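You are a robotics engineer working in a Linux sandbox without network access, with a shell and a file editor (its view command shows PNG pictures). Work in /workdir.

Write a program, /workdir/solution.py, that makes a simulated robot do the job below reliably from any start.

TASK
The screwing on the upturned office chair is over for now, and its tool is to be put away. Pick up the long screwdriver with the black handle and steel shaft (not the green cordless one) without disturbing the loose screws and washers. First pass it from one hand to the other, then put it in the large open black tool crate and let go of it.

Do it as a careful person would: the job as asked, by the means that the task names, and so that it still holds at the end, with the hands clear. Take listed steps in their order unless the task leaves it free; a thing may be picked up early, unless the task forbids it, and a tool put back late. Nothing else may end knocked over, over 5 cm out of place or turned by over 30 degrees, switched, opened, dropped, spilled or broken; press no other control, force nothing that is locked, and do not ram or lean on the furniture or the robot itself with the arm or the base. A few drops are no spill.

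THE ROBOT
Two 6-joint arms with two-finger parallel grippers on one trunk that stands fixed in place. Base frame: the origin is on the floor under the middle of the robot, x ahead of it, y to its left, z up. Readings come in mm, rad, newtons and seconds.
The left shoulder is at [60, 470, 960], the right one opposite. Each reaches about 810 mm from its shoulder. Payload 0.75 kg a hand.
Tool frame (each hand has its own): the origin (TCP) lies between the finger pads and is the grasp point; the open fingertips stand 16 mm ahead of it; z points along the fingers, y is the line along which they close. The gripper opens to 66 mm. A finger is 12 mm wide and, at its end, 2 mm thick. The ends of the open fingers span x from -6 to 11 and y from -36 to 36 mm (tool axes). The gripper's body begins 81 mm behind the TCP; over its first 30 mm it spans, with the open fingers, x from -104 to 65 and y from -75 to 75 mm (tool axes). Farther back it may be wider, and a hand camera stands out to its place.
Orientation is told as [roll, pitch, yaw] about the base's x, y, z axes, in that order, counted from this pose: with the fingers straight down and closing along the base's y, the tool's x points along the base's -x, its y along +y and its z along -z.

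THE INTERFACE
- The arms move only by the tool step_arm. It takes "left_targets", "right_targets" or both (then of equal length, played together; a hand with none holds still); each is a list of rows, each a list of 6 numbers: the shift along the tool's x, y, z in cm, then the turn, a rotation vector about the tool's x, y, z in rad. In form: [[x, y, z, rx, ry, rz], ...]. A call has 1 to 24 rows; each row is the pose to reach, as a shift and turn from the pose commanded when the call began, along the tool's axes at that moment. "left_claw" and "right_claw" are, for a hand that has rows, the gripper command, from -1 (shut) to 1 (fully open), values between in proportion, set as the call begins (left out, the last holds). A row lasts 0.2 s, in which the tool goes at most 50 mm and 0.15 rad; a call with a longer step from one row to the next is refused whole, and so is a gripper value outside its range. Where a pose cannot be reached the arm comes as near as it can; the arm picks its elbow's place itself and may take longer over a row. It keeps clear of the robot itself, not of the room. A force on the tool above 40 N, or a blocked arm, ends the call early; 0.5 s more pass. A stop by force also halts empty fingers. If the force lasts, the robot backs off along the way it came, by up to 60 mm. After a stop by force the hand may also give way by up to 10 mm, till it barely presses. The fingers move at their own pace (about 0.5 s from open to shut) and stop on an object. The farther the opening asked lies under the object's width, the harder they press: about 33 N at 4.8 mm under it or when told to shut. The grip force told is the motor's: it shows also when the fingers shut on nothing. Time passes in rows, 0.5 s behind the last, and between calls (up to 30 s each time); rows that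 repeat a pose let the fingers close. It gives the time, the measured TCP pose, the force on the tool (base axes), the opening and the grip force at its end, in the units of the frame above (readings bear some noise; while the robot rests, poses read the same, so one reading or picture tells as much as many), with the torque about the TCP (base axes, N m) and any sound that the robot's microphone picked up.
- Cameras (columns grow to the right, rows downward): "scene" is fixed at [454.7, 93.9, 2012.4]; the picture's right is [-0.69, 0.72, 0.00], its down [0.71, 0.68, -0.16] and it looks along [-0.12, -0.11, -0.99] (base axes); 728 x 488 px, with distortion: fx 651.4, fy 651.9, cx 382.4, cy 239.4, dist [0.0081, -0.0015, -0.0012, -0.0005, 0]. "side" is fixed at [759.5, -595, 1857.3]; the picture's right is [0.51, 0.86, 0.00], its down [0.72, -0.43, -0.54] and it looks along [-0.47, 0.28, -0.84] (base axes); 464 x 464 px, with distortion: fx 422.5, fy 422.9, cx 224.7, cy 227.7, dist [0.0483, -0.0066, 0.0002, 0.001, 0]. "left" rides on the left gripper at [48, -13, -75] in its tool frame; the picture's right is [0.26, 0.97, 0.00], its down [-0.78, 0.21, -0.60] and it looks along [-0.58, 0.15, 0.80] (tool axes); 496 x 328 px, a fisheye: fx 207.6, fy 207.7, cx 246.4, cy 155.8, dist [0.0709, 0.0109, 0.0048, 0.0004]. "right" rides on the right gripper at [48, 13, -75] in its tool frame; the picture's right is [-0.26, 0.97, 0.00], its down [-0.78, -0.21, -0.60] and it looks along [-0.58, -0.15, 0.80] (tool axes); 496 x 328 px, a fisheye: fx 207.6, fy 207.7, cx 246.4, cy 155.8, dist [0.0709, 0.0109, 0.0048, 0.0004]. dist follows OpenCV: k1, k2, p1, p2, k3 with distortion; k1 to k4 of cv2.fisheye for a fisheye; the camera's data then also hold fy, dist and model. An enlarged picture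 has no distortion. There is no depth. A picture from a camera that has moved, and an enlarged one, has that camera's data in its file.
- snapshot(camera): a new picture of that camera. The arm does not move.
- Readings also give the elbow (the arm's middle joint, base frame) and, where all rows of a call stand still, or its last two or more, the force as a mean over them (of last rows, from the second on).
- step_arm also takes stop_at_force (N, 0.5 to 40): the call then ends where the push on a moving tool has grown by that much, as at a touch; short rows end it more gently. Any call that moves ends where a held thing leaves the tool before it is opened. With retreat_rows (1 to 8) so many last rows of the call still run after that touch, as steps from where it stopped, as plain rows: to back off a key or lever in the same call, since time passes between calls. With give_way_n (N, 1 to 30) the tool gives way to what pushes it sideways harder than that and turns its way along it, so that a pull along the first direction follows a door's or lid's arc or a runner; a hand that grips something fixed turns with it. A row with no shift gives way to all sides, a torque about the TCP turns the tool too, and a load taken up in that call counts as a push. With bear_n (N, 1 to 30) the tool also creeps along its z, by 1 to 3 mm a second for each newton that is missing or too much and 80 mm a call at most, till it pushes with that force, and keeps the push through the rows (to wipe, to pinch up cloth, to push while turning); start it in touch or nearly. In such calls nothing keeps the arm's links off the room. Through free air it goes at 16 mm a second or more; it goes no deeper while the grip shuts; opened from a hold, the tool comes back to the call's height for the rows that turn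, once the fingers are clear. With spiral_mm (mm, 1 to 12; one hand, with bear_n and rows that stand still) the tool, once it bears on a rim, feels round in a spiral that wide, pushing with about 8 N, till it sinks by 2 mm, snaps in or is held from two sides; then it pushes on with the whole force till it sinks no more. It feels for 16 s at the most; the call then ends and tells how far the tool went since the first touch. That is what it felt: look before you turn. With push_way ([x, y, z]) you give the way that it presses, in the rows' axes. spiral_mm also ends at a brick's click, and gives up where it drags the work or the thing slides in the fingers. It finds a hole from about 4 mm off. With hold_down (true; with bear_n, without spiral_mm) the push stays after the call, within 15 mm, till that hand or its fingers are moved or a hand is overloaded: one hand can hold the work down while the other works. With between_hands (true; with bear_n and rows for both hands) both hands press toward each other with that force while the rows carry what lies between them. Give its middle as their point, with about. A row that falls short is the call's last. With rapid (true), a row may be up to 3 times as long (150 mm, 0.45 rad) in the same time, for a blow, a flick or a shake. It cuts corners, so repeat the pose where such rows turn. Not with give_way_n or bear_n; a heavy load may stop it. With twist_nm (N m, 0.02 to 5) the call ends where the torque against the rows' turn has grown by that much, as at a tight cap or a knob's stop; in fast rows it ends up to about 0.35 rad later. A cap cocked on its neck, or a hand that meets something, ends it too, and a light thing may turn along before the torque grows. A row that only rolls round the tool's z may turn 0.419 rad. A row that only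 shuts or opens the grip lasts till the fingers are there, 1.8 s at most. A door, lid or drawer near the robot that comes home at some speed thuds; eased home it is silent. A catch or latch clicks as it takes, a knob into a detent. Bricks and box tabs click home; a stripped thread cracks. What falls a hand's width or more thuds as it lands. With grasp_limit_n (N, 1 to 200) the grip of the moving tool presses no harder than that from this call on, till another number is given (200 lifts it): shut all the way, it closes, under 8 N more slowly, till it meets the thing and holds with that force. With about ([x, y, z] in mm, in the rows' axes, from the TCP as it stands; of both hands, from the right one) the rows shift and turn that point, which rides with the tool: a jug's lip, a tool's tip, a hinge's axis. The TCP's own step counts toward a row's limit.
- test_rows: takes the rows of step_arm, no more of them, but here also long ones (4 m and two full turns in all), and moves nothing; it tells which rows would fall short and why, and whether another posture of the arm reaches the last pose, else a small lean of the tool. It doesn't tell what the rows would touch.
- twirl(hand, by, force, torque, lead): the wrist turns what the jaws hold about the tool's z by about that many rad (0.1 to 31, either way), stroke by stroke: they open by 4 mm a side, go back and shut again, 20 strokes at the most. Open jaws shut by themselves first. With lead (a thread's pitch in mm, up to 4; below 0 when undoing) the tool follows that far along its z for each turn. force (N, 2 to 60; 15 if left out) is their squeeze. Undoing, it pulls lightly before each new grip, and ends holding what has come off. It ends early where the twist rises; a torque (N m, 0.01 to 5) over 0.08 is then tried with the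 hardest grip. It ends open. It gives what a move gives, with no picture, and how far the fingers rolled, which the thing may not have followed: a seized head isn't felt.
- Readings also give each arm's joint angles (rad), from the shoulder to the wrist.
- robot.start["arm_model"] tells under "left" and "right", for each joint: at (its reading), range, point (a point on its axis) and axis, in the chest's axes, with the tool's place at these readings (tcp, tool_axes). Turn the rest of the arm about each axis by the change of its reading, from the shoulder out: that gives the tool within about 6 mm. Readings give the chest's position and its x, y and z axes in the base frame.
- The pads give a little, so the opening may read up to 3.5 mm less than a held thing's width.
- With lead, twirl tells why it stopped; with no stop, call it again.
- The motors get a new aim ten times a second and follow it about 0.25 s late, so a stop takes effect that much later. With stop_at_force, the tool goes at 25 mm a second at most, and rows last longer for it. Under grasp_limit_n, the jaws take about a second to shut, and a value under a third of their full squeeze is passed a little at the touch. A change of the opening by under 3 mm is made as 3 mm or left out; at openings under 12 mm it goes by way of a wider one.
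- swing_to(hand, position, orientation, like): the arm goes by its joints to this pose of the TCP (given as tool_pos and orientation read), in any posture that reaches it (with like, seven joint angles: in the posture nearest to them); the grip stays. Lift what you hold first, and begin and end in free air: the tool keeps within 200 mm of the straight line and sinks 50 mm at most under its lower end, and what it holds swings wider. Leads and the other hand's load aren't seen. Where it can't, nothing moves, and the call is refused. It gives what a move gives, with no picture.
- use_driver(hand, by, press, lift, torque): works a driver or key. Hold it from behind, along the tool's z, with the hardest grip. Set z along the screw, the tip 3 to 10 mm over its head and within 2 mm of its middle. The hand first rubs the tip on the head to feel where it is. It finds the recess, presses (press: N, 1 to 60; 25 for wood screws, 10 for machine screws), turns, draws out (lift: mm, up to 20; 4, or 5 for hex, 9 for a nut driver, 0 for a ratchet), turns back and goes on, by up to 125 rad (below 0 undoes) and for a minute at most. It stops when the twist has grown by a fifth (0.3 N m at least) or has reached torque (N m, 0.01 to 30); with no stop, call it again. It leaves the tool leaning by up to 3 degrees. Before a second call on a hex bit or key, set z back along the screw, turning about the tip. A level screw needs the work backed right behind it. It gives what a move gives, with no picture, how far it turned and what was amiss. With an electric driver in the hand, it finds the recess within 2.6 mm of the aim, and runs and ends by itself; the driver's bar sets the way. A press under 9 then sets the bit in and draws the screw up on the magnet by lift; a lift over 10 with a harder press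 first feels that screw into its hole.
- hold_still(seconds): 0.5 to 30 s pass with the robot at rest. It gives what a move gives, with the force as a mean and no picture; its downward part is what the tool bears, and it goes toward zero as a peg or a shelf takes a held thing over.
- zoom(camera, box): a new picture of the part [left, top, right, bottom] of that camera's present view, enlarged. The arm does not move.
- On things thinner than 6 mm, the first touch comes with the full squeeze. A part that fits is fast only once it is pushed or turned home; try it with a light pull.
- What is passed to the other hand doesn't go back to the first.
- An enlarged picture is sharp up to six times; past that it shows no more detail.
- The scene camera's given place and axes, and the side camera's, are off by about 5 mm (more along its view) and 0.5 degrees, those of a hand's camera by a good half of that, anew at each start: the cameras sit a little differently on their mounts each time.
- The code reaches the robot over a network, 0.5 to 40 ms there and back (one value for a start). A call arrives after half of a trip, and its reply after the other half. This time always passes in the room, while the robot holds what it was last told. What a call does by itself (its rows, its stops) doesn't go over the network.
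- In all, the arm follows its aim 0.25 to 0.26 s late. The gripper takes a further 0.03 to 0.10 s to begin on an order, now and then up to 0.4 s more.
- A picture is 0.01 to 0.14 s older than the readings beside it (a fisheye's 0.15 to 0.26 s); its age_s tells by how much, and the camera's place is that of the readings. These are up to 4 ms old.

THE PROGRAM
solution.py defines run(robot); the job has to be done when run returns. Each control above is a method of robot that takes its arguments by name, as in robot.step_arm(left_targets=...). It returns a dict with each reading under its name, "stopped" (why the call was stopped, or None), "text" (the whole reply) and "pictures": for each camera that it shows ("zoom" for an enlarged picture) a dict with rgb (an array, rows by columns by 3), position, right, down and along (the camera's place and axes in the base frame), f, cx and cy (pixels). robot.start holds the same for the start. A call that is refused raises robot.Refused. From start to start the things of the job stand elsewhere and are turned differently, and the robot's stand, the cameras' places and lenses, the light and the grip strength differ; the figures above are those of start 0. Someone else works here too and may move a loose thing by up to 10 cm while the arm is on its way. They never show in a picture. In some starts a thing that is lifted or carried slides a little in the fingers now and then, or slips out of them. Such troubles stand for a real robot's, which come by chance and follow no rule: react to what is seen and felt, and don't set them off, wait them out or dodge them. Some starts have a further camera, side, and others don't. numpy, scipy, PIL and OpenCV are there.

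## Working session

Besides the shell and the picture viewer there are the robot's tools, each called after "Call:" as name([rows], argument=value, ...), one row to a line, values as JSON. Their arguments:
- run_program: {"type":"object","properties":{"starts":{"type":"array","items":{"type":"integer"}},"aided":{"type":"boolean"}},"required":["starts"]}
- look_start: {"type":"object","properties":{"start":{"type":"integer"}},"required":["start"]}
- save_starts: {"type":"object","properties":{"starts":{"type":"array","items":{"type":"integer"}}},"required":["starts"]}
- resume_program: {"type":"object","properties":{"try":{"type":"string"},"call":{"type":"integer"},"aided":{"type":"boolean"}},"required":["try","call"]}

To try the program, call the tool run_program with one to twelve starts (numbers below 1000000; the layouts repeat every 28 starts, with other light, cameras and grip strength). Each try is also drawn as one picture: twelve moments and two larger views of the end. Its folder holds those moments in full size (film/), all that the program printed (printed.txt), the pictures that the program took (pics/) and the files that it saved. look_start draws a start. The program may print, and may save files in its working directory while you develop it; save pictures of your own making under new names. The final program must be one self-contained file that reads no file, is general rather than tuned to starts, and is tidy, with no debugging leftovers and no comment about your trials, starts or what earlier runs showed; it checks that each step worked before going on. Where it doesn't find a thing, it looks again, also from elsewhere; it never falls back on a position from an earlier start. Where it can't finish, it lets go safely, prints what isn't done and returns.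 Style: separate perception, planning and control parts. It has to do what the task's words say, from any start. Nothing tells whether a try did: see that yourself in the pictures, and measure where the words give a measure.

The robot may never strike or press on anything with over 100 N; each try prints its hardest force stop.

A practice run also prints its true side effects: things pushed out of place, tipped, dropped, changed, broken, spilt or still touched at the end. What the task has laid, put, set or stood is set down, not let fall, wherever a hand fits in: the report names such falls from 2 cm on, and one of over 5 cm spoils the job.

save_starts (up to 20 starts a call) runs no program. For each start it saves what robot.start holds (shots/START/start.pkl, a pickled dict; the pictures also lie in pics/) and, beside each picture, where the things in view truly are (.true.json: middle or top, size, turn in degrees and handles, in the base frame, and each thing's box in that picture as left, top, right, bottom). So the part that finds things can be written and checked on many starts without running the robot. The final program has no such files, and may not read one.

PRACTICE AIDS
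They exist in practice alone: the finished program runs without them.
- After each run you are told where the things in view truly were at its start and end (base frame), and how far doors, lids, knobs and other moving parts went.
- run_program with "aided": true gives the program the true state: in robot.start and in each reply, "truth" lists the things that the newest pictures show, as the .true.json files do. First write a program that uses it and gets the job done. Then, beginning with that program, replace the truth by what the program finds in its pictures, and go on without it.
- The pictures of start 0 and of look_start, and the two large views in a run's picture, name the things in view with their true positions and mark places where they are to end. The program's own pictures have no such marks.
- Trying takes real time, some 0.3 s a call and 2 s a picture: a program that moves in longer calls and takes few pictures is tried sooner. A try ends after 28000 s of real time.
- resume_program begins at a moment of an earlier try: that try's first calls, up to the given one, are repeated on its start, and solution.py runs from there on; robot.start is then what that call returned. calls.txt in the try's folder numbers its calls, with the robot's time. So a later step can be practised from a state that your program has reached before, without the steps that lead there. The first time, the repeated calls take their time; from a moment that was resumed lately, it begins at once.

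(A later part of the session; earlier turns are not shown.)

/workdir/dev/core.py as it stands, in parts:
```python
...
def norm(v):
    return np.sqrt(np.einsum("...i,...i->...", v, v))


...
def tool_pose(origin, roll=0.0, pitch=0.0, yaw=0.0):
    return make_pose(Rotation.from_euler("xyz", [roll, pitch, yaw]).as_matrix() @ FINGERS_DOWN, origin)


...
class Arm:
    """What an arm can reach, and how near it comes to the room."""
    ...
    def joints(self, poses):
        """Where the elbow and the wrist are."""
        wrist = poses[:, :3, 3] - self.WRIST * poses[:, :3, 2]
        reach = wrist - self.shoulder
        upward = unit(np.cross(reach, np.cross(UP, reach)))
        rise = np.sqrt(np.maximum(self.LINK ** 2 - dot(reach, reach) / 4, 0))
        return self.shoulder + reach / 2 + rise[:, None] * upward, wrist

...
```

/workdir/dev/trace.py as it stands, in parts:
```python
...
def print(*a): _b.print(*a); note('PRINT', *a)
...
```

Call:
run_program(starts=[28,29,30,31,32,33], aided=true)

```text
start 28: the program ran to its end; ended at 191 s after 96 calls; force stops 0; side effects: screwdriver was dropped, not set down; black screwdriver was let fall 15 cm into its place; picture: runs/012_start28/film.png
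truly, at the start (base frame, mm): black screwdriver middle [593.0, -320.0, 838.0], turned -147.0 degrees; open tool crate middle [319.0, 208.0, 800.0], turned 92.0 degrees; castor middle [496.0, -365.0, 1269.0], turned -90.0 degrees; scrap of clear wrapping film middle [516.0, -375.0, 830.0], its own corners [[496.0, -338.0, 825.0], [486.0, -407.0, 825.0], [535.0, -409.0, 825.0], [544.0, -351.0, 825.0]], 87% lying open; cross-head screw middle [604.0, -181.0, 829.0], turned -62.0 degrees; long cross-head screw middle [606.0, -158.0, 829.0], turned -37.0 degrees; castor middle [547.0, -4.0, 1269.0], turned -90.0 degrees; wheels of the front left castor middle [547.0, -6.0, 1282.0], turned to -0.0 degrees (shut 0.0, open 360.0); cross-head screw middle [615.0, -187.0, 829.0], turned -78.0 degrees; washer middle [619.0, -199.0, 826.0], turned -90.0 degrees; tilt tension knob middle [690.0, -197.0, 911.0], turned to 360.0 degrees (shut 0.0, open 1080.0); gas lift sleeve middle [770.0, -203.0, 1136.0], turned to 0.0 degrees (shut 0.0, open 360.0); gas lift middle [770.0, -203.0, 992.0], turned -90.0 degrees; sliding end of the gas lift middle [770.0, -203.0, 1186.0], slid to 0.9 (shut 0.0, open 85.0); tilt housing middle [732.0, -203.0, 856.0], turned to -0.0 degrees (shut 0.0, open 14.0); five-star base middle [786.0, -217.0, 1209.0], turned -90.0 degrees
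truly, at the end (base frame, mm): black screwdriver middle [317.0, 204.0, 767.0], turned 8.0 degrees; open tool crate middle [319.0, 208.0, 800.0], turned 92.0 degrees; scrap of clear wrapping film middle [516.0, -375.0, 830.0], its own corners [[496.0, -338.0, 825.0], [486.0, -407.0, 825.0], [535.0, -409.0, 825.0], [544.0, -351.0, 825.0]], 87% lying open; cross-head screw middle [463.0, 450.0, 758.0], turned -82.0 degrees; cross-head screw middle [463.0, 492.0, 758.0], turned -114.0 degrees; cross-head screw middle [468.0, 474.0, 758.0], turned -126.0 degrees; cross-head screw middle [474.0, 424.0, 758.0], turned 174.0 degrees; red screw tray middle [480.0, 460.0, 762.0], turned -90.0 degrees; cross-head screw middle [492.0, 468.0, 758.0], turned 140.0 degrees; cross-head screw middle [501.0, 427.0, 758.0], turned -54.0 degrees; castor middle [496.0, -365.0, 1268.0], turned -90.0 degrees; screw-in key middle [590.0, 532.0, 791.0], slid to -0.0 (shut 0.0, open 3.0); driver bit middle [590.0, 462.0, 770.0], turned to 0.0 degrees (shut 0.0, open 360.0); cordless screwdriver middle [590.0, 575.0, 770.0], turned 180.0 degrees
truly, parts that move: wheels of the front left castor turns from 0 (shut) to 360 (open) degrees: -0 at the start, -0 to -0 on the way, -0 at the end; tilt tension knob turns from 0 (shut) to 1080 (open) degrees: 360 at the start, 360 to 360 on the way, 360 at the end; gas lift sleeve turns from 0 (shut) to 360 (open) degrees: 0 at the start, 0 to 0 on the way, 0 at the end; sliding end of the gas lift slides from 0 (shut) to 85 (open) mm: 0.9 at the start, 0.9 to 0.9 on the way, 0.9 at the end; tilt housing turns from 0 (shut) to 14 (open) degrees: -0 at the start, -0 to -0 on the way, -0 at the end; screw-in key slides from 0 (shut) to 3 (open) mm: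 -0 at the start, -0 to -0 on the way, -0 at the end; driver bit turns from 0 (shut) to 360 (open) degrees: 0 at the start, 0 to 0 on the way, 0 at the end; front right plate thread slides from 0 (shut) to 0 (open) mm: -0 at the start, -0 to -0 on the way, -0 at the end
FAULT {'kind': 'drop', 'armed': False, 'hand': 'left', 'count': 2}
Setback: the screwdriver slipped out of the left hand.
Done: the screwdriver was passed to the other hand and lies in the crate.

start 29: the program ran to its end; ended at 133 s after 65 calls; force stops 0; side effects: none; picture: runs/012_start29/film.png
truly, at the start (base frame, mm): black screwdriver middle [643.0, -370.0, 838.0], turned -147.0 degrees; open tool crate middle [332.0, 86.0, 800.0], turned -87.0 degrees; front right castor socket middle [546.0, -399.0, 1230.0], turned to 0.0 degrees (shut 0.0, open 360.0); castor middle [546.0, -415.0, 1269.0], turned -90.0 degrees; wheels of the front right castor middle [546.0, -417.0, 1282.0], turned to -0.0 degrees (shut 0.0, open 360.0); left front armrest thread middle [575.0, -50.0, 790.0], slid to -0.0 (shut 0.0, open 0.0); castor middle [597.0, -54.0, 1269.0], turned -90.0 degrees; wheels of the front left castor middle [597.0, -56.0, 1282.0], turned to -0.0 degrees (shut 0.0, open 360.0); scrap of clear wrapping film middle [566.0, -425.0, 830.0], its own corners [[546.0, -388.0, 825.0], [536.0, -457.0, 825.0], [585.0, -459.0, 825.0], [594.0, -401.0, 825.0]], 87% lying open; cross-head screw middle [654.0, -231.0, 829.0], turned -62.0 degrees; long cross-head screw middle [656.0, -208.0, 829.0], turned -37.0 degrees; cross-head screw middle [708.0, -60.0, 815.0], turned -90.0 degrees; cross-head screw middle [665.0, -237.0, 829.0], turned -78.0 degrees; washer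 middle [669.0, -249.0, 826.0], turned -90.0 degrees; right bench drawer middle [384.0, -121.0, 623.0], slid to 0.0 (shut 0.0, open 330.0); tilt tension knob middle [740.0, -247.0, 911.0], turned to 360.0 degrees (shut 0.0, open 1080.0)
truly, at the end (base frame, mm): black screwdriver middle [327.0, 85.0, 767.0], turned 15.0 degrees; open tool crate middle [332.0, 86.0, 800.0], turned -87.0 degrees; scrap of clear wrapping film middle [566.0, -425.0, 830.0], its own corners [[546.0, -388.0, 825.0], [536.0, -457.0, 825.0], [585.0, -459.0, 825.0], [594.0, -401.0, 825.0]], 87% lying open; cross-head screw middle [513.0, 442.0, 758.0], turned -114.0 degrees; cross-head screw middle [513.0, 400.0, 758.0], turned -82.0 degrees; cross-head screw middle [518.0, 424.0, 758.0], turned -126.0 degrees; front right castor socket middle [546.0, -399.0, 1230.0], turned to 0.0 degrees (shut 0.0, open 360.0); cross-head screw middle [524.0, 374.0, 758.0], turned 174.0 degrees; red screw tray middle [530.0, 410.0, 762.0], turned -90.0 degrees; washer middle [518.0, 529.0, 755.0], turned -90.0 degrees; cross-head screw middle [542.0, 418.0, 758.0], turned 140.0 degrees; washer middle [513.0, 556.0, 755.0], turned -90.0 degrees; washer middle [508.0, 577.0, 755.0], turned -90.0 degrees; cross-head screw middle [551.0, 377.0, 758.0], turned -54.0 degrees; washer middle [542.0, 528.0, 755.0], turned -90.0 degrees; castor middle [546.0, -415.0, 1268.0], turned -90.0 degrees
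truly, parts that move: front right castor socket turns from 0 (shut) to 360 (open) degrees: 0 at the start, 0 to 0 on the way, 0 at the end; wheels of the front right castor turns from 0 (shut) to 360 (open) degrees: -0 at the start, -0 to -0 on the way, -0 at the end; left front armrest thread slides from 0 (shut) to 0 (open) mm: -0 at the start, -0 to -0 on the way, -0 at the end; wheels of the front left castor turns from 0 (shut) to 360 (open) degrees: -0 at the start, -0 to -0 on the way, -0 at the end; right bench drawer slides from 0 (shut) to 330 (open) mm: 0 at the start, 0 to 0 on the way, 0 at the end; tilt tension knob turns from 0 (shut) to 1080 (open) degrees: 360 at the start, 360 to 360 on the way, 360 at the end; tilt housing turns from 0 (shut) to 14 (open) degrees: -0 at the start, -0 to -0 on the way, -0 at the end; front left plate thread slides from 0 (shut) to 0 (open) mm: -0 at the start, -0 to -0 on the way, -0 at the end
FAULT {'kind': 'drop', 'armed': False, 'hand': 'right', 'count': 3}
Done: the screwdriver was passed to the other hand and lies in the crate.

start 30: the program ran to its end; ended at 186 s after 93 calls; force stops 0; side effects: none; picture: runs/012_start30/film.png
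truly, at the start (base frame, mm): black screwdriver middle [643.0, -370.0, 838.0], turned -147.0 degrees; open tool crate middle [313.0, 102.0, 800.0], turned 87.0 degrees; castor middle [546.0, -415.0, 1269.0], turned -90.0 degrees; wheels of the front right castor middle [546.0, -417.0, 1282.0], turned to -0.0 degrees (shut 0.0, open 360.0); wheels of the front left castor middle [597.0, -56.0, 1282.0], turned to -0.0 degrees (shut 0.0, open 360.0); castor middle [597.0, -54.0, 1269.0], turned -90.0 degrees
truly, at the end (base frame, mm): black screwdriver middle [308.0, 105.0, 769.0], turned -8.0 degrees; open tool crate middle [318.0, 101.0, 800.0], turned 88.0 degrees; scrap of clear wrapping film middle [566.0, -425.0, 830.0], its own corners [[546.0, -388.0, 825.0], [536.0, -457.0, 825.0], [585.0, -459.0, 825.0], [594.0, -401.0, 825.0]], 87% lying open; cross-head screw middle [513.0, 442.0, 758.0], turned -114.0 degrees; cross-head screw middle [513.0, 400.0, 758.0], turned -82.0 degrees; cross-head screw middle [518.0, 424.0, 758.0], turned -126.0 degrees; cross-head screw middle [524.0, 374.0, 758.0], turned 174.0 degrees; red screw tray middle [530.0, 410.0, 762.0], turned -90.0 degrees; washer middle [518.0, 529.0, 755.0], turned -90.0 degrees; cross-head screw middle [542.0, 418.0, 758.0], turned 140.0 degrees; washer middle [513.0, 556.0, 755.0], turned -90.0 degrees; washer middle [508.0, 577.0, 755.0], turned -90.0 degrees; cross-head screw middle [551.0, 377.0, 758.0], turned -54.0 degrees; washer middle [542.0, 528.0, 755.0], turned -90.0 degrees; castor middle [546.0, -415.0, 1268.0], turned -90.0 degrees; washer middle [535.0, 551.0, 755.0], turned -90.0 degrees
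truly, parts that move: wheels of the front right castor turns from 0 (shut) to 360 (open) degrees: -0 at the start, -0 to -0 on the way, -0 at the end; wheels of the front left castor turns from 0 (shut) to 360 (open) degrees: -0 at the start, -0 to -0 on the way, -0 at the end; front right castor socket turns from 0 (shut) to 360 (open) degrees: 0 at the start, 0 to 0 on the way, 0 at the end; tilt tension knob turns from 0 (shut) to 1080 (open) degrees: 360 at the start, 360 to 360 on the way, 360 at the end; front right plate thread slides from 0 (shut) to 0 (open) mm: -0 at the start, -0 to -0 on the way, -0 at the end; tilt housing turns from 0 (shut) to 14 (open) degrees: -0 at the start, -0 to -0 on the way, -0 at the end; front left plate thread slides from 0 (shut) to 0 (open) mm: -0 at the start, -0 to -0 on the way, -0 at the end; right bench drawer slides from 0 (shut) to 330 (open) mm: 0 at the start, 0 to 0 on the way, 0 at the end
FAULT {'kind': 'drop', 'armed': False, 'hand': 'right', 'count': 2}
Setback: the screwdriver slipped out of the right hand.
Done: the screwdriver was passed to the other hand and lies in the crate.

start 31: the program ran to its end; ended at 456 s after 251 calls; force stops 2, the hardest at 42 N; side effects: tool crate was pushed out of place; tool crate is still touched; picture: runs/012_start31/film.png
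truly, at the start (base frame, mm): black screwdriver middle [593.0, -320.0, 838.0], turned -147.0 degrees; open tool crate middle [303.0, 84.0, 800.0], turned 90.0 degrees; front right castor socket middle [496.0, -349.0, 1230.0], turned to 0.0 degrees (shut 0.0, open 360.0); castor middle [496.0, -365.0, 1269.0], turned -90.0 degrees; wheels of the front right castor middle [496.0, -367.0, 1282.0], turned to -0.0 degrees (shut 0.0, open 360.0); castor middle [547.0, -4.0, 1269.0], turned -90.0 degrees; wheels of the front left castor middle [547.0, -6.0, 1282.0], turned to -0.0 degrees (shut 0.0, open 360.0); cross-head screw middle [658.0, -10.0, 815.0], turned -90.0 degrees; scrap of clear wrapping film middle [516.0, -375.0, 830.0], its own corners [[496.0, -338.0, 825.0], [486.0, -407.0, 825.0], [535.0, -409.0, 825.0], [544.0, -351.0, 825.0]], 87% lying open; long cross-head screw middle [606.0, -158.0, 829.0], turned -37.0 degrees; cross-head screw middle [604.0, -181.0, 829.0], turned -62.0 degrees; cross-head screw middle [615.0, -187.0, 829.0], turned -78.0 degrees; washer middle [619.0, -199.0, 826.0], turned -90.0 degrees
truly, at the end (base frame, mm): black screwdriver middle [324.0, -114.0, 787.0], turned -6.0 degrees; open tool crate middle [259.0, -67.0, 850.0], turned 83.0 degrees; scrap of clear wrapping film middle [516.0, -375.0, 830.0], its own corners [[496.0, -338.0, 825.0], [486.0, -407.0, 825.0], [535.0, -409.0, 825.0], [544.0, -351.0, 825.0]], 87% lying open; cross-head screw middle [463.0, 450.0, 758.0], turned -82.0 degrees; cross-head screw middle [463.0, 492.0, 758.0], turned -114.0 degrees; cross-head screw middle [468.0, 474.0, 758.0], turned -126.0 degrees; cross-head screw middle [474.0, 424.0, 758.0], turned 174.0 degrees; red screw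 tray middle [480.0, 460.0, 762.0], turned -90.0 degrees; cross-head screw middle [492.0, 468.0, 758.0], turned 140.0 degrees; cross-head screw middle [501.0, 427.0, 758.0], turned -54.0 degrees; washer middle [468.0, 579.0, 755.0], turned -90.0 degrees; castor middle [496.0, -365.0, 1268.0], turned -90.0 degrees; cross-head screw middle [565.0, -415.0, 815.0], turned -90.0 degrees; wheels of the front right castor middle [496.0, -367.0, 1282.0], turned to 0.0 degrees (shut 0.0, open 360.0); washer middle [463.0, 606.0, 755.0], turned -90.0 degrees; washer middle [492.0, 578.0, 755.0], turned -90.0 degrees
truly, parts that move: front right castor socket turns from 0 (shut) to 360 (open) degrees: 0 at the start, 0 to 0 on the way, 0 at the end; wheels of the front right castor turns from 0 (shut) to 360 (open) degrees: -0 at the start, -0 to -0 on the way, 0 at the end; wheels of the front left castor turns from 0 (shut) to 360 (open) degrees: -0 at the start, -0 to -0 on the way, 0 at the end; tilt tension knob turns from 0 (shut) to 1080 (open) degrees: 360 at the start, 360 to 360 on the way, 360 at the end; front right plate thread slides from 0 (shut) to 0 (open) mm: -0 at the start, -0 to -0 on the way, -0 at the end; tilt housing turns from 0 (shut) to 14 (open) degrees: -0 at the start, -0 to -0 on the way, -0 at the end; front left plate thread slides from 0 (shut) to 0 (open) mm: -0 at the start, -0 to -0 on the way, -0 at the end; driver bit turns from 0 (shut) to 360 (open) degrees: 0 at the start, 0 to 0 on the way, 0 at the end
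FAULT {'kind': 'drop', 'armed': False, 'hand': 'left', 'count': 3}
Setback: the screwdriver slipped out of the left hand.
Setback: the fingers missed the handle.
Setback: the left arm was stopped: stopped in row 11 (left hand): the force on the tool passed its limit at 42 N (the readings are from after the stop); the commanded pose is now the measured one.
Setback: the left arm was stopped: stopped in row 4 (left hand): the force on the tool passed its limit at 40 N (the readings are from after the stop); the commanded pose is now the measured one.
Setback: the screwdriver did not come to rest on the crate's floor.
Setback: the screwdriver did not come to rest on the crate's floor.
Setback: the screwdriver did not come to rest on the crate's floor.
Setback: the screwdriver did not come to rest on the crate's floor.
Setback: the screwdriver did not come to rest on the crate's floor.
Setback: the screwdriver did not come to rest on the crate's floor.
Not done: the screwdriver was not seen to lie in the crate.

start 32: the program ran to its end; ended at 201 s after 108 calls; force stops 1, the hardest at 40 N; side effects: screwdriver was dropped, not set down; black screwdriver was let fall 13 cm into its place; picture: runs/012_start32/film.png
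truly, at the start (base frame, mm): black screwdriver middle [643.0, -270.0, 838.0], turned -147.0 degrees; open tool crate middle [342.0, 224.0, 800.0], turned 92.0 degrees; castor middle [597.0, 46.0, 1269.0], turned -90.0 degrees; wheels of the front left castor middle [597.0, 44.0, 1282.0], turned to -0.0 degrees (shut 0.0, open 360.0)
truly, at the end (base frame, mm): black screwdriver middle [335.0, 202.0, 767.0], turned 5.0 degrees; open tool crate middle [342.0, 224.0, 800.0], turned 92.0 degrees; cross-head screw middle [513.0, 500.0, 758.0], turned -82.0 degrees; cross-head screw middle [523.0, 475.0, 758.0], turned 174.0 degrees; cross-head screw middle [518.0, 524.0, 758.0], turned -126.0 degrees; cross-head screw middle [513.0, 542.0, 758.0], turned -114.0 degrees; red screw tray middle [530.0, 510.0, 762.0], turned -90.0 degrees; scrap of clear wrapping film middle [566.0, -325.0, 830.0], its own corners [[546.0, -288.0, 825.0], [536.0, -356.0, 825.0], [585.0, -359.0, 825.0], [594.0, -300.0, 825.0]], 87% lying open; cross-head screw middle [542.0, 519.0, 758.0], turned 140.0 degrees; cross-head screw middle [551.0, 477.0, 758.0], turned -54.0 degrees; washer middle [518.0, 630.0, 755.0], turned -90.0 degrees; castor middle [546.0, -315.0, 1268.0], turned -90.0 degrees; wheels of the front right castor middle [546.0, -317.0, 1282.0], turned to -0.0 degrees (shut 0.0, open 360.0); cross-head screw middle [615.0, -365.0, 815.0], turned -90.0 degrees; washer middle [513.0, 656.0, 755.0], turned -90.0 degrees; washer middle [542.0, 628.0, 755.0], turned -90.0 degrees
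truly, parts that move: wheels of the front left castor turns from 0 (shut) to 360 (open) degrees: -0 at the start, -0 to -0 on the way, 0 at the end; wheels of the front right castor turns from 0 (shut) to 360 (open) degrees: -0 at the start, -0 to -0 on the way, -0 at the end; front right castor socket turns from 0 (shut) to 360 (open) degrees: 0 at the start, 0 to 0 on the way, 0 at the end; front right plate thread slides from 0 (shut) to 0 (open) mm: -0 at the start, -0 to -0 on the way, -0 at the end; tilt tension knob turns from 0 (shut) to 1080 (open) degrees: 360 at the start, 360 to 360 on the way, 360 at the end; tilt housing turns from 0 (shut) to 14 (open) degrees: -0 at the start, -0 to -0 on the way, -0 at the end; front left plate thread slides from 0 (shut) to 0 (open) mm: -0 at the start, -0 to -0 on the way, -0 at the end; right bench drawer slides from 0 (shut) to 330 (open) mm: 0 at the start, 0 to 0 on the way, 0 at the end
FAULT {'kind': 'drop', 'armed': False, 'hand': 'left', 'count': 3}
Setback: the right arm was stopped: stopped in row 3 (right hand): the force on the tool passed its limit at 40 N (the readings are from after the stop); the commanded pose is now the measured one.
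Setback: the screwdriver slipped out of the left hand.
Done: the screwdriver was passed to the other hand and lies in the crate.

start 33: the program ran to its end; ended at 184 s after 94 calls; force stops 0; side effects: none; picture: runs/012_start33/film.png
truly, at the start (base frame, mm): black screwdriver middle [693.0, -320.0, 838.0], turned -147.0 degrees; open tool crate middle [352.0, 180.0, 800.0], turned -91.0 degrees; castor middle [647.0, -4.0, 1269.0], turned -90.0 degrees; wheels of the front left castor middle [647.0, -6.0, 1282.0], turned to -0.0 degrees (shut 0.0, open 360.0)
truly, at the end (base frame, mm): black screwdriver middle [341.0, 184.0, 767.0], turned -168.0 degrees; open tool crate middle [352.0, 181.0, 800.0], turned -91.0 degrees; cross-head screw middle [563.0, 450.0, 758.0], turned -82.0 degrees; cross-head screw middle [563.0, 492.0, 758.0], turned -114.0 degrees; cross-head screw middle [568.0, 474.0, 758.0], turned -126.0 degrees; cross-head screw middle [574.0, 424.0, 758.0], turned 174.0 degrees; scrap of clear wrapping film middle [616.0, -375.0, 830.0], its own corners [[596.0, -338.0, 825.0], [586.0, -407.0, 825.0], [635.0, -409.0, 825.0], [644.0, -351.0, 825.0]], 87% lying open; red screw tray middle [580.0, 460.0, 762.0], turned -90.0 degrees; cross-head screw middle [592.0, 468.0, 758.0], turned 140.0 degrees; washer middle [568.0, 579.0, 755.0], turned -90.0 degrees; cross-head screw middle [601.0, 427.0, 758.0], turned -54.0 degrees; washer middle [563.0, 606.0, 755.0], turned -90.0 degrees; washer middle [558.0, 627.0, 755.0], turned -90.0 degrees; castor middle [596.0, -365.0, 1268.0], turned -90.0 degrees; wheels of the front right castor middle [596.0, -367.0, 1282.0], turned to -0.0 degrees (shut 0.0, open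 360.0); washer middle [592.0, 578.0, 755.0], turned -90.0 degrees
truly, parts that move: wheels of the front left castor turns from 0 (shut) to 360 (open) degrees: -0 at the start, -0 to -0 on the way, -0 at the end; wheels of the front right castor turns from 0 (shut) to 360 (open) degrees: -0 at the start, -0 to -0 on the way, -0 at the end; left bench drawer slides from 0 (shut) to 330 (open) mm: 0 at the start, 0 to 0 on the way, 0 at the end; tilt tension knob turns from 0 (shut) to 1080 (open) degrees: 360 at the start, 360 to 360 on the way, 360 at the end; front right plate thread slides from 0 (shut) to 0 (open) mm: -0 at the start, -0 to -0 on the way, -0 at the end; tilt housing turns from 0 (shut) to 14 (open) degrees: -0 at the start, -0 to -0 on the way, -0 at the end; front left plate thread slides from 0 (shut) to 0 (open) mm: -0 at the start, -0 to -0 on the way, -0 at the end; right bench drawer slides from 0 (shut) to 330 (open) mm: 0 at the start, 0 to 0 on the way, 0 at the end
FAULT {'kind': 'drop', 'armed': False, 'hand': 'right', 'count': 2}
Setback: the screwdriver slipped out of the right hand.
Done: the screwdriver was passed to the other hand and lies in the crate.
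```

```bash
cd /workdir; awk '/FAULT drop/{f=1} f' runs/012_start31/trace.txt | head -75 | cut -c1-185; echo ......; grep -B12 -A6 "right arm was stopped" runs/012_start32/trace.txt | cut -c1-185
```

```text
 53 FAULT drop at [312.6, 107.1, 868.8]
 56 FAULT now [385. 113. 771.] az -100 el -3
 57 left to [311. 108. 892.] err [ -2.5   5.7 -19.6] 2deg F [-2.  2. -9.] w 0.0 
 57 PRINT Setback: the screwdriver slipped out of the left hand.
 58 left to [308. 113. 930.] err [0.2 0.5 0. ] 0deg F [ -1.   3. -10.] w 0.0 
 60 left to [ 270.  440. 1010.] err [ 0.3 -0.3 -0.4] 1deg F [11. -3.  4.] w 0.0 
 61    found 0.77 [386. 124. 769.] az -100 el -3 | 0.57 [ 362. -105.  768.] az 180 el -2 | 0.54 [403. -63. 767.] az 90 el -2
 62    fit 0.63 [386. 124. 767.] az -100 el -3  | moved 3 | true [385. 113. 771.] az -100 el -3
 63 left grip 66 -> 66.1 0.0 F [ 6. -2.  0.]
 63    plan_pick 1 [386. 124. 768.] az -100 el -2 s33 f1 roll -8 pitch 0 depth 6.9 open 65 cost 9
 65 left to [378. 149. 930.] err [-0.  -0.7  0.1] 0deg F [-11.  14.  -3.] w 66.1 
 66 left to [378. 149. 855.] err [ 2.7 -3.1  5.4] 1deg F [ 5. -2.  5.] w 66.1 
 67    fit 0.69 [390. 114. 768.] az -98 el -4 left s27 y-0.5 z90.7 yaw 1 pitch -3 | moved 14 | true [385. 113. 771.] az -100 el -3
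 68 left grip 65 -> 66.1 0.0 F [ 2. -1.  5.]
 69 left to [386. 137. 824.] err [ 3.8 -0.2 16.7] 2deg F [-12.  16.  21.] w 65.5 
 70    fit 0.67 [399. 106. 767.] az -96 el -4 left s26 y0.4 z72.6 yaw 2 pitch -1 | moved 17 | true [393. 104. 769.] az -98 el -2
 71 left to [397. 130. 805.] err [ -7.4   4.9 -21.6] 3deg F [-10.  14.   4.] w 66.1 
 72    fit 0.65 [391. 100. 769.] az -96 el -4 left s23 y4.4 z13.2 yaw 1 pitch 1 | moved 11 | true [386. 100. 771.] az -97 el -3
 73 left to [389. 123. 807.] err [ -2.5   4.9 -19. ] 2deg F [-0.  4. -9.] w 66.1 
 74    fit 0.65 [390.  99. 769.] az -96 el -4 left s28 y4.5 z17.2 yaw -0 pitch 1 | moved 2 | true [385. 100. 771.] az -97 el -3
 75 left to [389. 124. 792.] err [ 1.8 -3.6  4.1] 1deg F [ 7. -9. -6.] w 66.1 
 76    fit 0.65 [390.  99. 769.] az -95 el -4 left s36 y-2.8 z24.6 yaw -0 pitch -1 | moved 0 | true [386. 100. 771.] az -97 el -3
 77 left to [391. 124. 778.] err [ 3.1 -6.3 17.2] 2deg F [ 4. -6.  4.] w 66.1 
 78 left to [391. 124. 778.] err [-0.4 -0.2  0.6] 0deg F [-2.  2.  5.] w 66.1 
 79    fit 0.64 [390.  99. 769.] az -96 el -4 left s33 y0.1 z7.7 yaw -0 pitch 0 | moved 1 | true [386. 100. 771.] az -97 el -3
 80 left grip 0 -> 41.6 33.1 F [ 2. -4.  7.]
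 81 left grip 65 -> 64.4 0.0 F [-5.  8.  4.]
 82 left to [379. 120. 857.] err [ -2.7   6.4 -21. ] 3deg F [-1.  4. -9.] w 64.4 
 82 PRINT Setback: the fingers missed the handle.
 83 left to [377. 126. 930.] err [-0.4 -0.5  0.5] 0deg F [-2.  2. -9.] w 64.4 
 85 left to [ 270.  440. 1010.] err [1.3 2.  0.8] 0deg F [12. -4.  4.] w 64.4 
 86    found 0.80 [386. 110. 769.] az -90 el -3 | 0.54 [465. -93. 765.] az -91 el -3 | 0.52 [ 469. -325.  764.] az -83 el -2
 87    fit 0.65 [386. 109. 766.] az -89 el -4  | moved 5 | true [384.  98. 771.] az -89 el -3
 88 left grip 66 -> 64.4 0.1 F [ 8. -2.  0.]
 88    plan_pick 1 [386. 109. 768.] az -89 el -2 s33 f1 roll -4 pitch 0 depth 4.5 open 65 cost 8
 90 left to [379. 132. 930.] err [-0.5 -0.5  0.1] 0deg F [-13.  16.  -3.] w 64.4 
 91 left to [379. 132. 853.] err [ 2.4 -2.9  4.6] 1deg F [ 4. -4.  6.] w 64.4 
 92    fit 0.68 [390. 100. 768.] az -88 el -4 left s27 y0.4 z88.2 yaw 1 pitch -2 | moved 12 | true [384.  98. 771.] az -89 el -3
 93 left grip 65 -> 64.4 0.0 F [ 2. -2.  6.]
 94 left to [386. 122. 821.] err [-2.3  2.8 -3.5] 1deg F [-11.  14.   2.] w 64.4 
 95    fit 0.71 [390.  99. 768.] az -88 el -4 left s30 y2.8 z47.9 yaw 0 pitch 0 | moved 1 | true [384.  98. 771.] az -89 el -3
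 96 left to [387. 123. 805.] err [ 0.8 -0.8  1.4] 0deg F [-8.  9.  3.] w 64.4 
 97    fit 0.69 [389.  99. 769.] az -88 el -4 left s33 y-1.2 z35.4 yaw -0 pitch 0 | moved 1 | true [384.  98. 771.] az -89 el -3
 98 left to [387. 124. 789.] err [ 3.3 -3.7  2.6] 1deg F [ 2. -3.  6.] w 64.4 
 99    fit 0.70 [389.  98. 768.] az -88 el -4 left s36 y-4.0 z21.6 yaw -0 pitch -0 | moved 1 | true [384.  98. 771.] az -89 el -3
100 left to [387. 123. 788.] err [ 0.5 -0.2 -1.5] 0deg F [ 4. -4.  3.] w 64.4 
101    fit 0.66 [389.  98. 769.] az -88 el -5 left s33 y-0.5 z15.5 yaw 0 pitch -1 | moved 3 | true [384.  98. 771.] az -89 el -3
102 left to [388. 123. 776.] err [-3.   3.8 -0.3] 0deg F [-10.  10.   3.] w 64.4 
103    fit 0.65 [389.  98. 768.] az -88 el -5 left s29 y3.4 z5.0 yaw -0 pitch 0 | moved 1 | true [384.  98. 771.] az -89 el -3
104 left grip 0 -> 38.5 33.0 F [-6. 10.  4.]
105 left to [383. 117. 854.] err [  1.8  11.  -26.8] 3deg F [  6.   1. -16.] w 37.1 
106 left to [383. 117. 854.] err [-4.2 -0.1 -3.2] 1deg F [  2.   2. -16.] w 35.7 
106 ==== done pick_up time 217.5
107    fit 0.57 [379.  86. 842.] az -89 el -4 left s28 y-0.3 z7.8 yaw -1 pitch 2 | moved 4 | true [375.  86. 843.] az -91 el 0
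109    Crate 0.52 [272.8  56.1] 91
109    plan_laying [271.8 138.4 776.6] cost 3
110 left to [378. 116. 930.] err [-2.2 -0.7 -1.8] 1deg F [ -1.   2. -16.] w 36.0 
111 left to [272. 138. 930.] err [ 3.9 -2.2 10.3] 2deg F [ 11. -18.  -5.] w 35.7 
112 left to [272. 138. 930.] err [ 0.6 -0.9  6.8] 1deg F [ 8. -9. -1.] w 35.7 
114    Crate 0.33 [ 266.1 -674.7] 50
115    fit 0.72 [273. 106. 928.] az -89 el 2 left s27 y-0.3 z9.8 yaw 0 pitch 5 | moved 7 | true [267. 107. 931.] az -90 el 4
116    wire 0.20 [  4.6  58.  -12.9] [-0.1 -3.3 -0.7]
116    plan_laying [217.4 146.9 770.2] cost 13
117 left to [217. 147. 890.] err [ 3.9 -1.5  8.7] 2deg F [ 4. -3.  1.] w 35.7 
118 left to [217. 147. 890.] err [-1.   0.3 -0.4] 0deg F [ 4. -1.  1.] w 35.7 
119 left to [217. 147. 800.] err [-0.7 -1.5 42.4] 1deg F [ 1. -0. -1.] w 36.8 stopped in row 11 (left hand): the force on the tool passed 
120 left to [217. 147. 900.] err [ -3.8   4.3 -13.5] 2deg F [ -1.   1. -15.] w 41.3 
120 PRINT Setback: the left arm was stopped: stopped in row 11 (left hand): the force on the tool passed its limit at 42 N (the readings are from after the stop); the commanded pose is 
121    fit 0.35 [212. 121. 880.] az -88 el -6 left s28 y-1.1 z4.5 yaw 2 pitch 7 | moved 14 | true [204. 116. 878.] az -88 el -6
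123    Crate 0.40 [ 347.5 -187.3] 90
123    plan_laying [345.3 -44.3 778. ] cost 30
124 left to [214. 151. 930.] err [-0.2  0.  -0.6] 0deg F [ -2.   1. -16.] w 41.3 
125 left to [345. -44. 930.] err [-1.1 -1.4 17.6] 1deg F [-12.  30. -10.] w 39.5 
126 left to [345. -44. 930.] err [ 2.4 -1.9  5.6] 1deg F [ 1. -2.  3.] w 38.5 
128    Crate 0.43 [269.1 -70.2] 74
......
 20 right to [ 597. -209.  865.] err [ 0.4  1.3 -2.5] 0deg F [-8. -2.  1.] w 65.9 
 21    fit 0.64 [ 613. -228.  842.] az -55 el -5 right s32 y-0.9 z18.4 yaw -0 pitch -0 | moved 1 | true [ 615. -226.  840.] az -58 el -2
 22 right to [ 598. -208.  851.] err [-0.1 -1.8  3.4] 0deg F [6. 2. 7.] w 65.9 
 23 right to [ 598. -208.  851.] err [ 0.3 -1.7 -2.7] 0deg F [4. 2. 5.] w 65.9 
 24    fit 0.57 [ 613. -228.  840.] az -55 el -4 right s34 y1.0 z6.4 yaw 0 pitch 1 | moved 3 | true [ 615. -226.  840.] az -58 el -2
 25 right grip 0 -> 34.2 32.9 F [-22.  -9.   2.]
 26 right to [ 592. -218.  928.] err [ -3.2   0.5 -30.2] 3deg F [15.  7. -6.] w 34.2 
 27 right to [ 592. -218.  928.] err [-0.5  0.1 -1.5] 1deg F [ -4.  -2. -11.] w 34.2 
 27 ==== done pick_up time 53.2
 28 left grip 66 -> 65.9 0.0 F [ 3. -1. -0.]
 29    fit 0.69 [ 606. -239.  922.] az -53 el -3 right s34 y-1.6 z4.0 yaw 2 pitch 0 | moved 5 | true [ 607. -238.  921.] az -55 el -1
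 30 right to [320.  -4. 956.] err [ 270.1 -213.6  -21. ] 79deg F [-32. -14.  -8.] w 34.2 stopped in row 3 (right hand): the force on the tool passed 
 30 PRINT Setback: the right arm was stopped: stopped in row 3 (right hand): the force on the tool passed its limit at 40 N (the readings are from after the stop); the commanded pose is
 31 left grip 66 -> 65.9 0.0 F [ 0. -1. -1.]
 32    fit 0.68 [ 605. -238.  930.] az -53 el -3 right s33 y-1.3 z3.5 yaw 2 pitch 0 | moved 1 | true [ 606. -237.  928.] az -56 el -1
 34 right to [319.  -3. 956.] err [ 0.4 -1.2  5.1] 0deg F [4. 4. 4.] w 33.1 
 35    fit 0.62 [344.  -3. 959.] az 2 el 1 right s35 y-2.5 z1.3 yaw 1 pitch -1 | moved 6 | true [336.   5. 952.] az 3 el -1
 36 left to [323.  96. 995.] err [-0.2  3.3 -3.8] 1deg F [-11.   8.   2.] w 65.9 
 37    fit 0.54 [361.  11. 955.] az 8 el 0 left s24 y-0.1 z99.4 yaw 3 pitch 6 | moved 37 | true [334.   5. 950.] az 3 el -1
```

View /workdir/runs/012_start31/film.png

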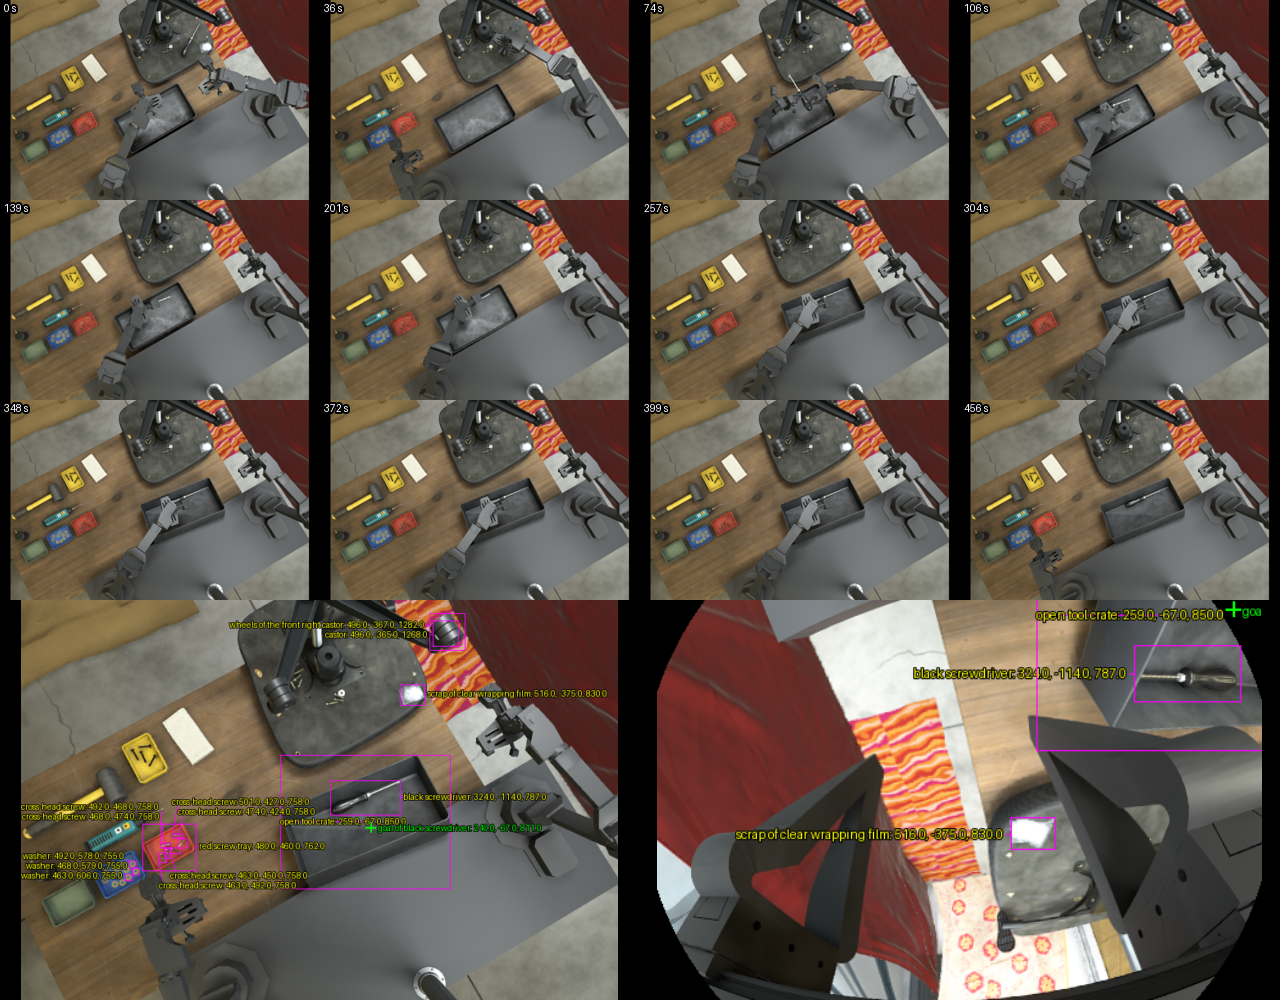

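```bash
cd /workdir && cat > dev/t15.py <<'EOF'
import sys,json,glob,numpy as np
sys.path.insert(0,'/workdir/dev')
from core import *
rows=[]
for run in sorted(glob.glob('runs/009_*')+glob.glob('runs/01[012]_*')):
    L=[json.loads(l) for l in open(run+'/log.jsonl')]; best=(0,)
    for d in L:
        r=d['r']
        if 'right_targets' not in d['kw']: continue
        T=tool_pose(r['right_tool_pos'],*r['right_orientation']); a=Arm(-1,[0,0,960]); span=norm(a.joints(T[None])[1][0]-a.shoulder)
        F=norm(np.array(r['right_wrist_force'])); rows.append((span,F,r['right_joint angles'][3]))
        if F>best[0]: best=(F,span,r['right_joint angles'][3],T[0,3],d['n'])
    print(run[5:],'F%.0f span %.0f elbow %.2f x%.0f n%d'%best,end=' | ')
rows=np.array(rows); print()
for lo in range(480,620,10):
    s=rows[(rows[:,0]>=lo)&(rows[:,0]<lo+10)]
    if len(s): print(lo,len(s),np.round(np.percentile(s[:,1],[50,90,100])),np.round(s[:,2].mean(),2))
EOF
python dev/t15.py; grep -h plan_pick runs/01[01]_*/trace.txt | grep -- "plan_pick -1" | awk '{$1="";print}' | cut -c14-100 | sort | uniq | awk 'NR%4==0'
```

```text
009_start10 F31 span 570 elbow 0.89 x650 n18 | 009_start11 F28 span 572 elbow 0.87 x594 n11 | 009_start13 F31 span 555 elbow 1.02 x624 n24 | 009_start15 F29 span 539 elbow 1.14 x548 n24 | 009_start16 F23 span 560 elbow 0.98 x549 n9 | 009_start17 F26 span 558 elbow 1.00 x626 n22 | 009_start18 F26 span 584 elbow 0.73 x646 n15 | 009_start8 F30 span 557 elbow 1.00 x552 n13 | 010_start19 F28 span 578 elbow 0.80 x633 n8 | 010_start20 F30 span 566 elbow 0.93 x605 n10 | 010_start22 F28 span 563 elbow 0.96 x587 n10 | 010_start23 F25 span 563 elbow 0.95 x598 n11 | 010_start24 F31 span 574 elbow 0.84 x628 n27 | 010_start25 F24 span 561 elbow 0.97 x552 n24 | 010_start26 F26 span 566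 elbow 0.92 x551 n10 | 010_start27 F30 span 582 elbow 0.76 x642 n19 | 011_start101 F28 span 577 elbow 0.81 x631 n8 | 011_start1100 F30 span 560 elbow 0.97 x551 n11 | 011_start434 F30 span 561 elbow 0.97 x628 n20 | 011_start545 F34 span 579 elbow 0.79 x638 n10 | 011_start656 F29 span 567 elbow 0.92 x647 n17 | 011_start767 F27 span 571 elbow 0.88 x592 n10 | 011_start878 F38 span 577 elbow 0.81 x631 n20 | 011_start989 F35 span 585 elbow 0.72 x646 n19 | 012_start28 F24 span 561 elbow 0.97 x551 n10 | 012_start29 F30 span 580 elbow 0.78 x604 n10 | 012_start30 F34 span 581 elbow 0.77 x605 n8 | 012_start31 F29 span 560 elbow 0.98 x546 n10 | 012_start32 F36 span 586 elbow 0.70 x590 n30 | 012_start33 F28 span 577 elbow 0.82 x652 n16 | 
480 2 [20. 20. 21.] 1.47
500 1 [19. 19. 19.] 1.35
530 4 [20. 27. 29.] 1.14
540 41 [11. 21. 25.] 1.1
550 49 [10. 26. 31.] 1.01
560 99 [18. 28. 31.] 0.94
570 51 [23. 30. 38.] 0.83
580 48 [13. 34. 36.] 0.75
 [ 612. -284. 840.] az -57 el -2 s33 f1 roll -8 pitch 0 depth 6.9 open 65 cost 1
 [ 647. -322. 840.] az -55 el -2 s33 f1 roll -12 pitch 0 depth 9.2 open 65 cost 3
 [ 664. -281. 840.] az -56 el -2 s33 f1 roll -16 pitch 0 depth 11.6 open 65 cost 4
 [ 672. -286. 840.] az -58 el -2 s33 f1 roll -16 pitch 0 depth 11.6 open 65 cost 7
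```

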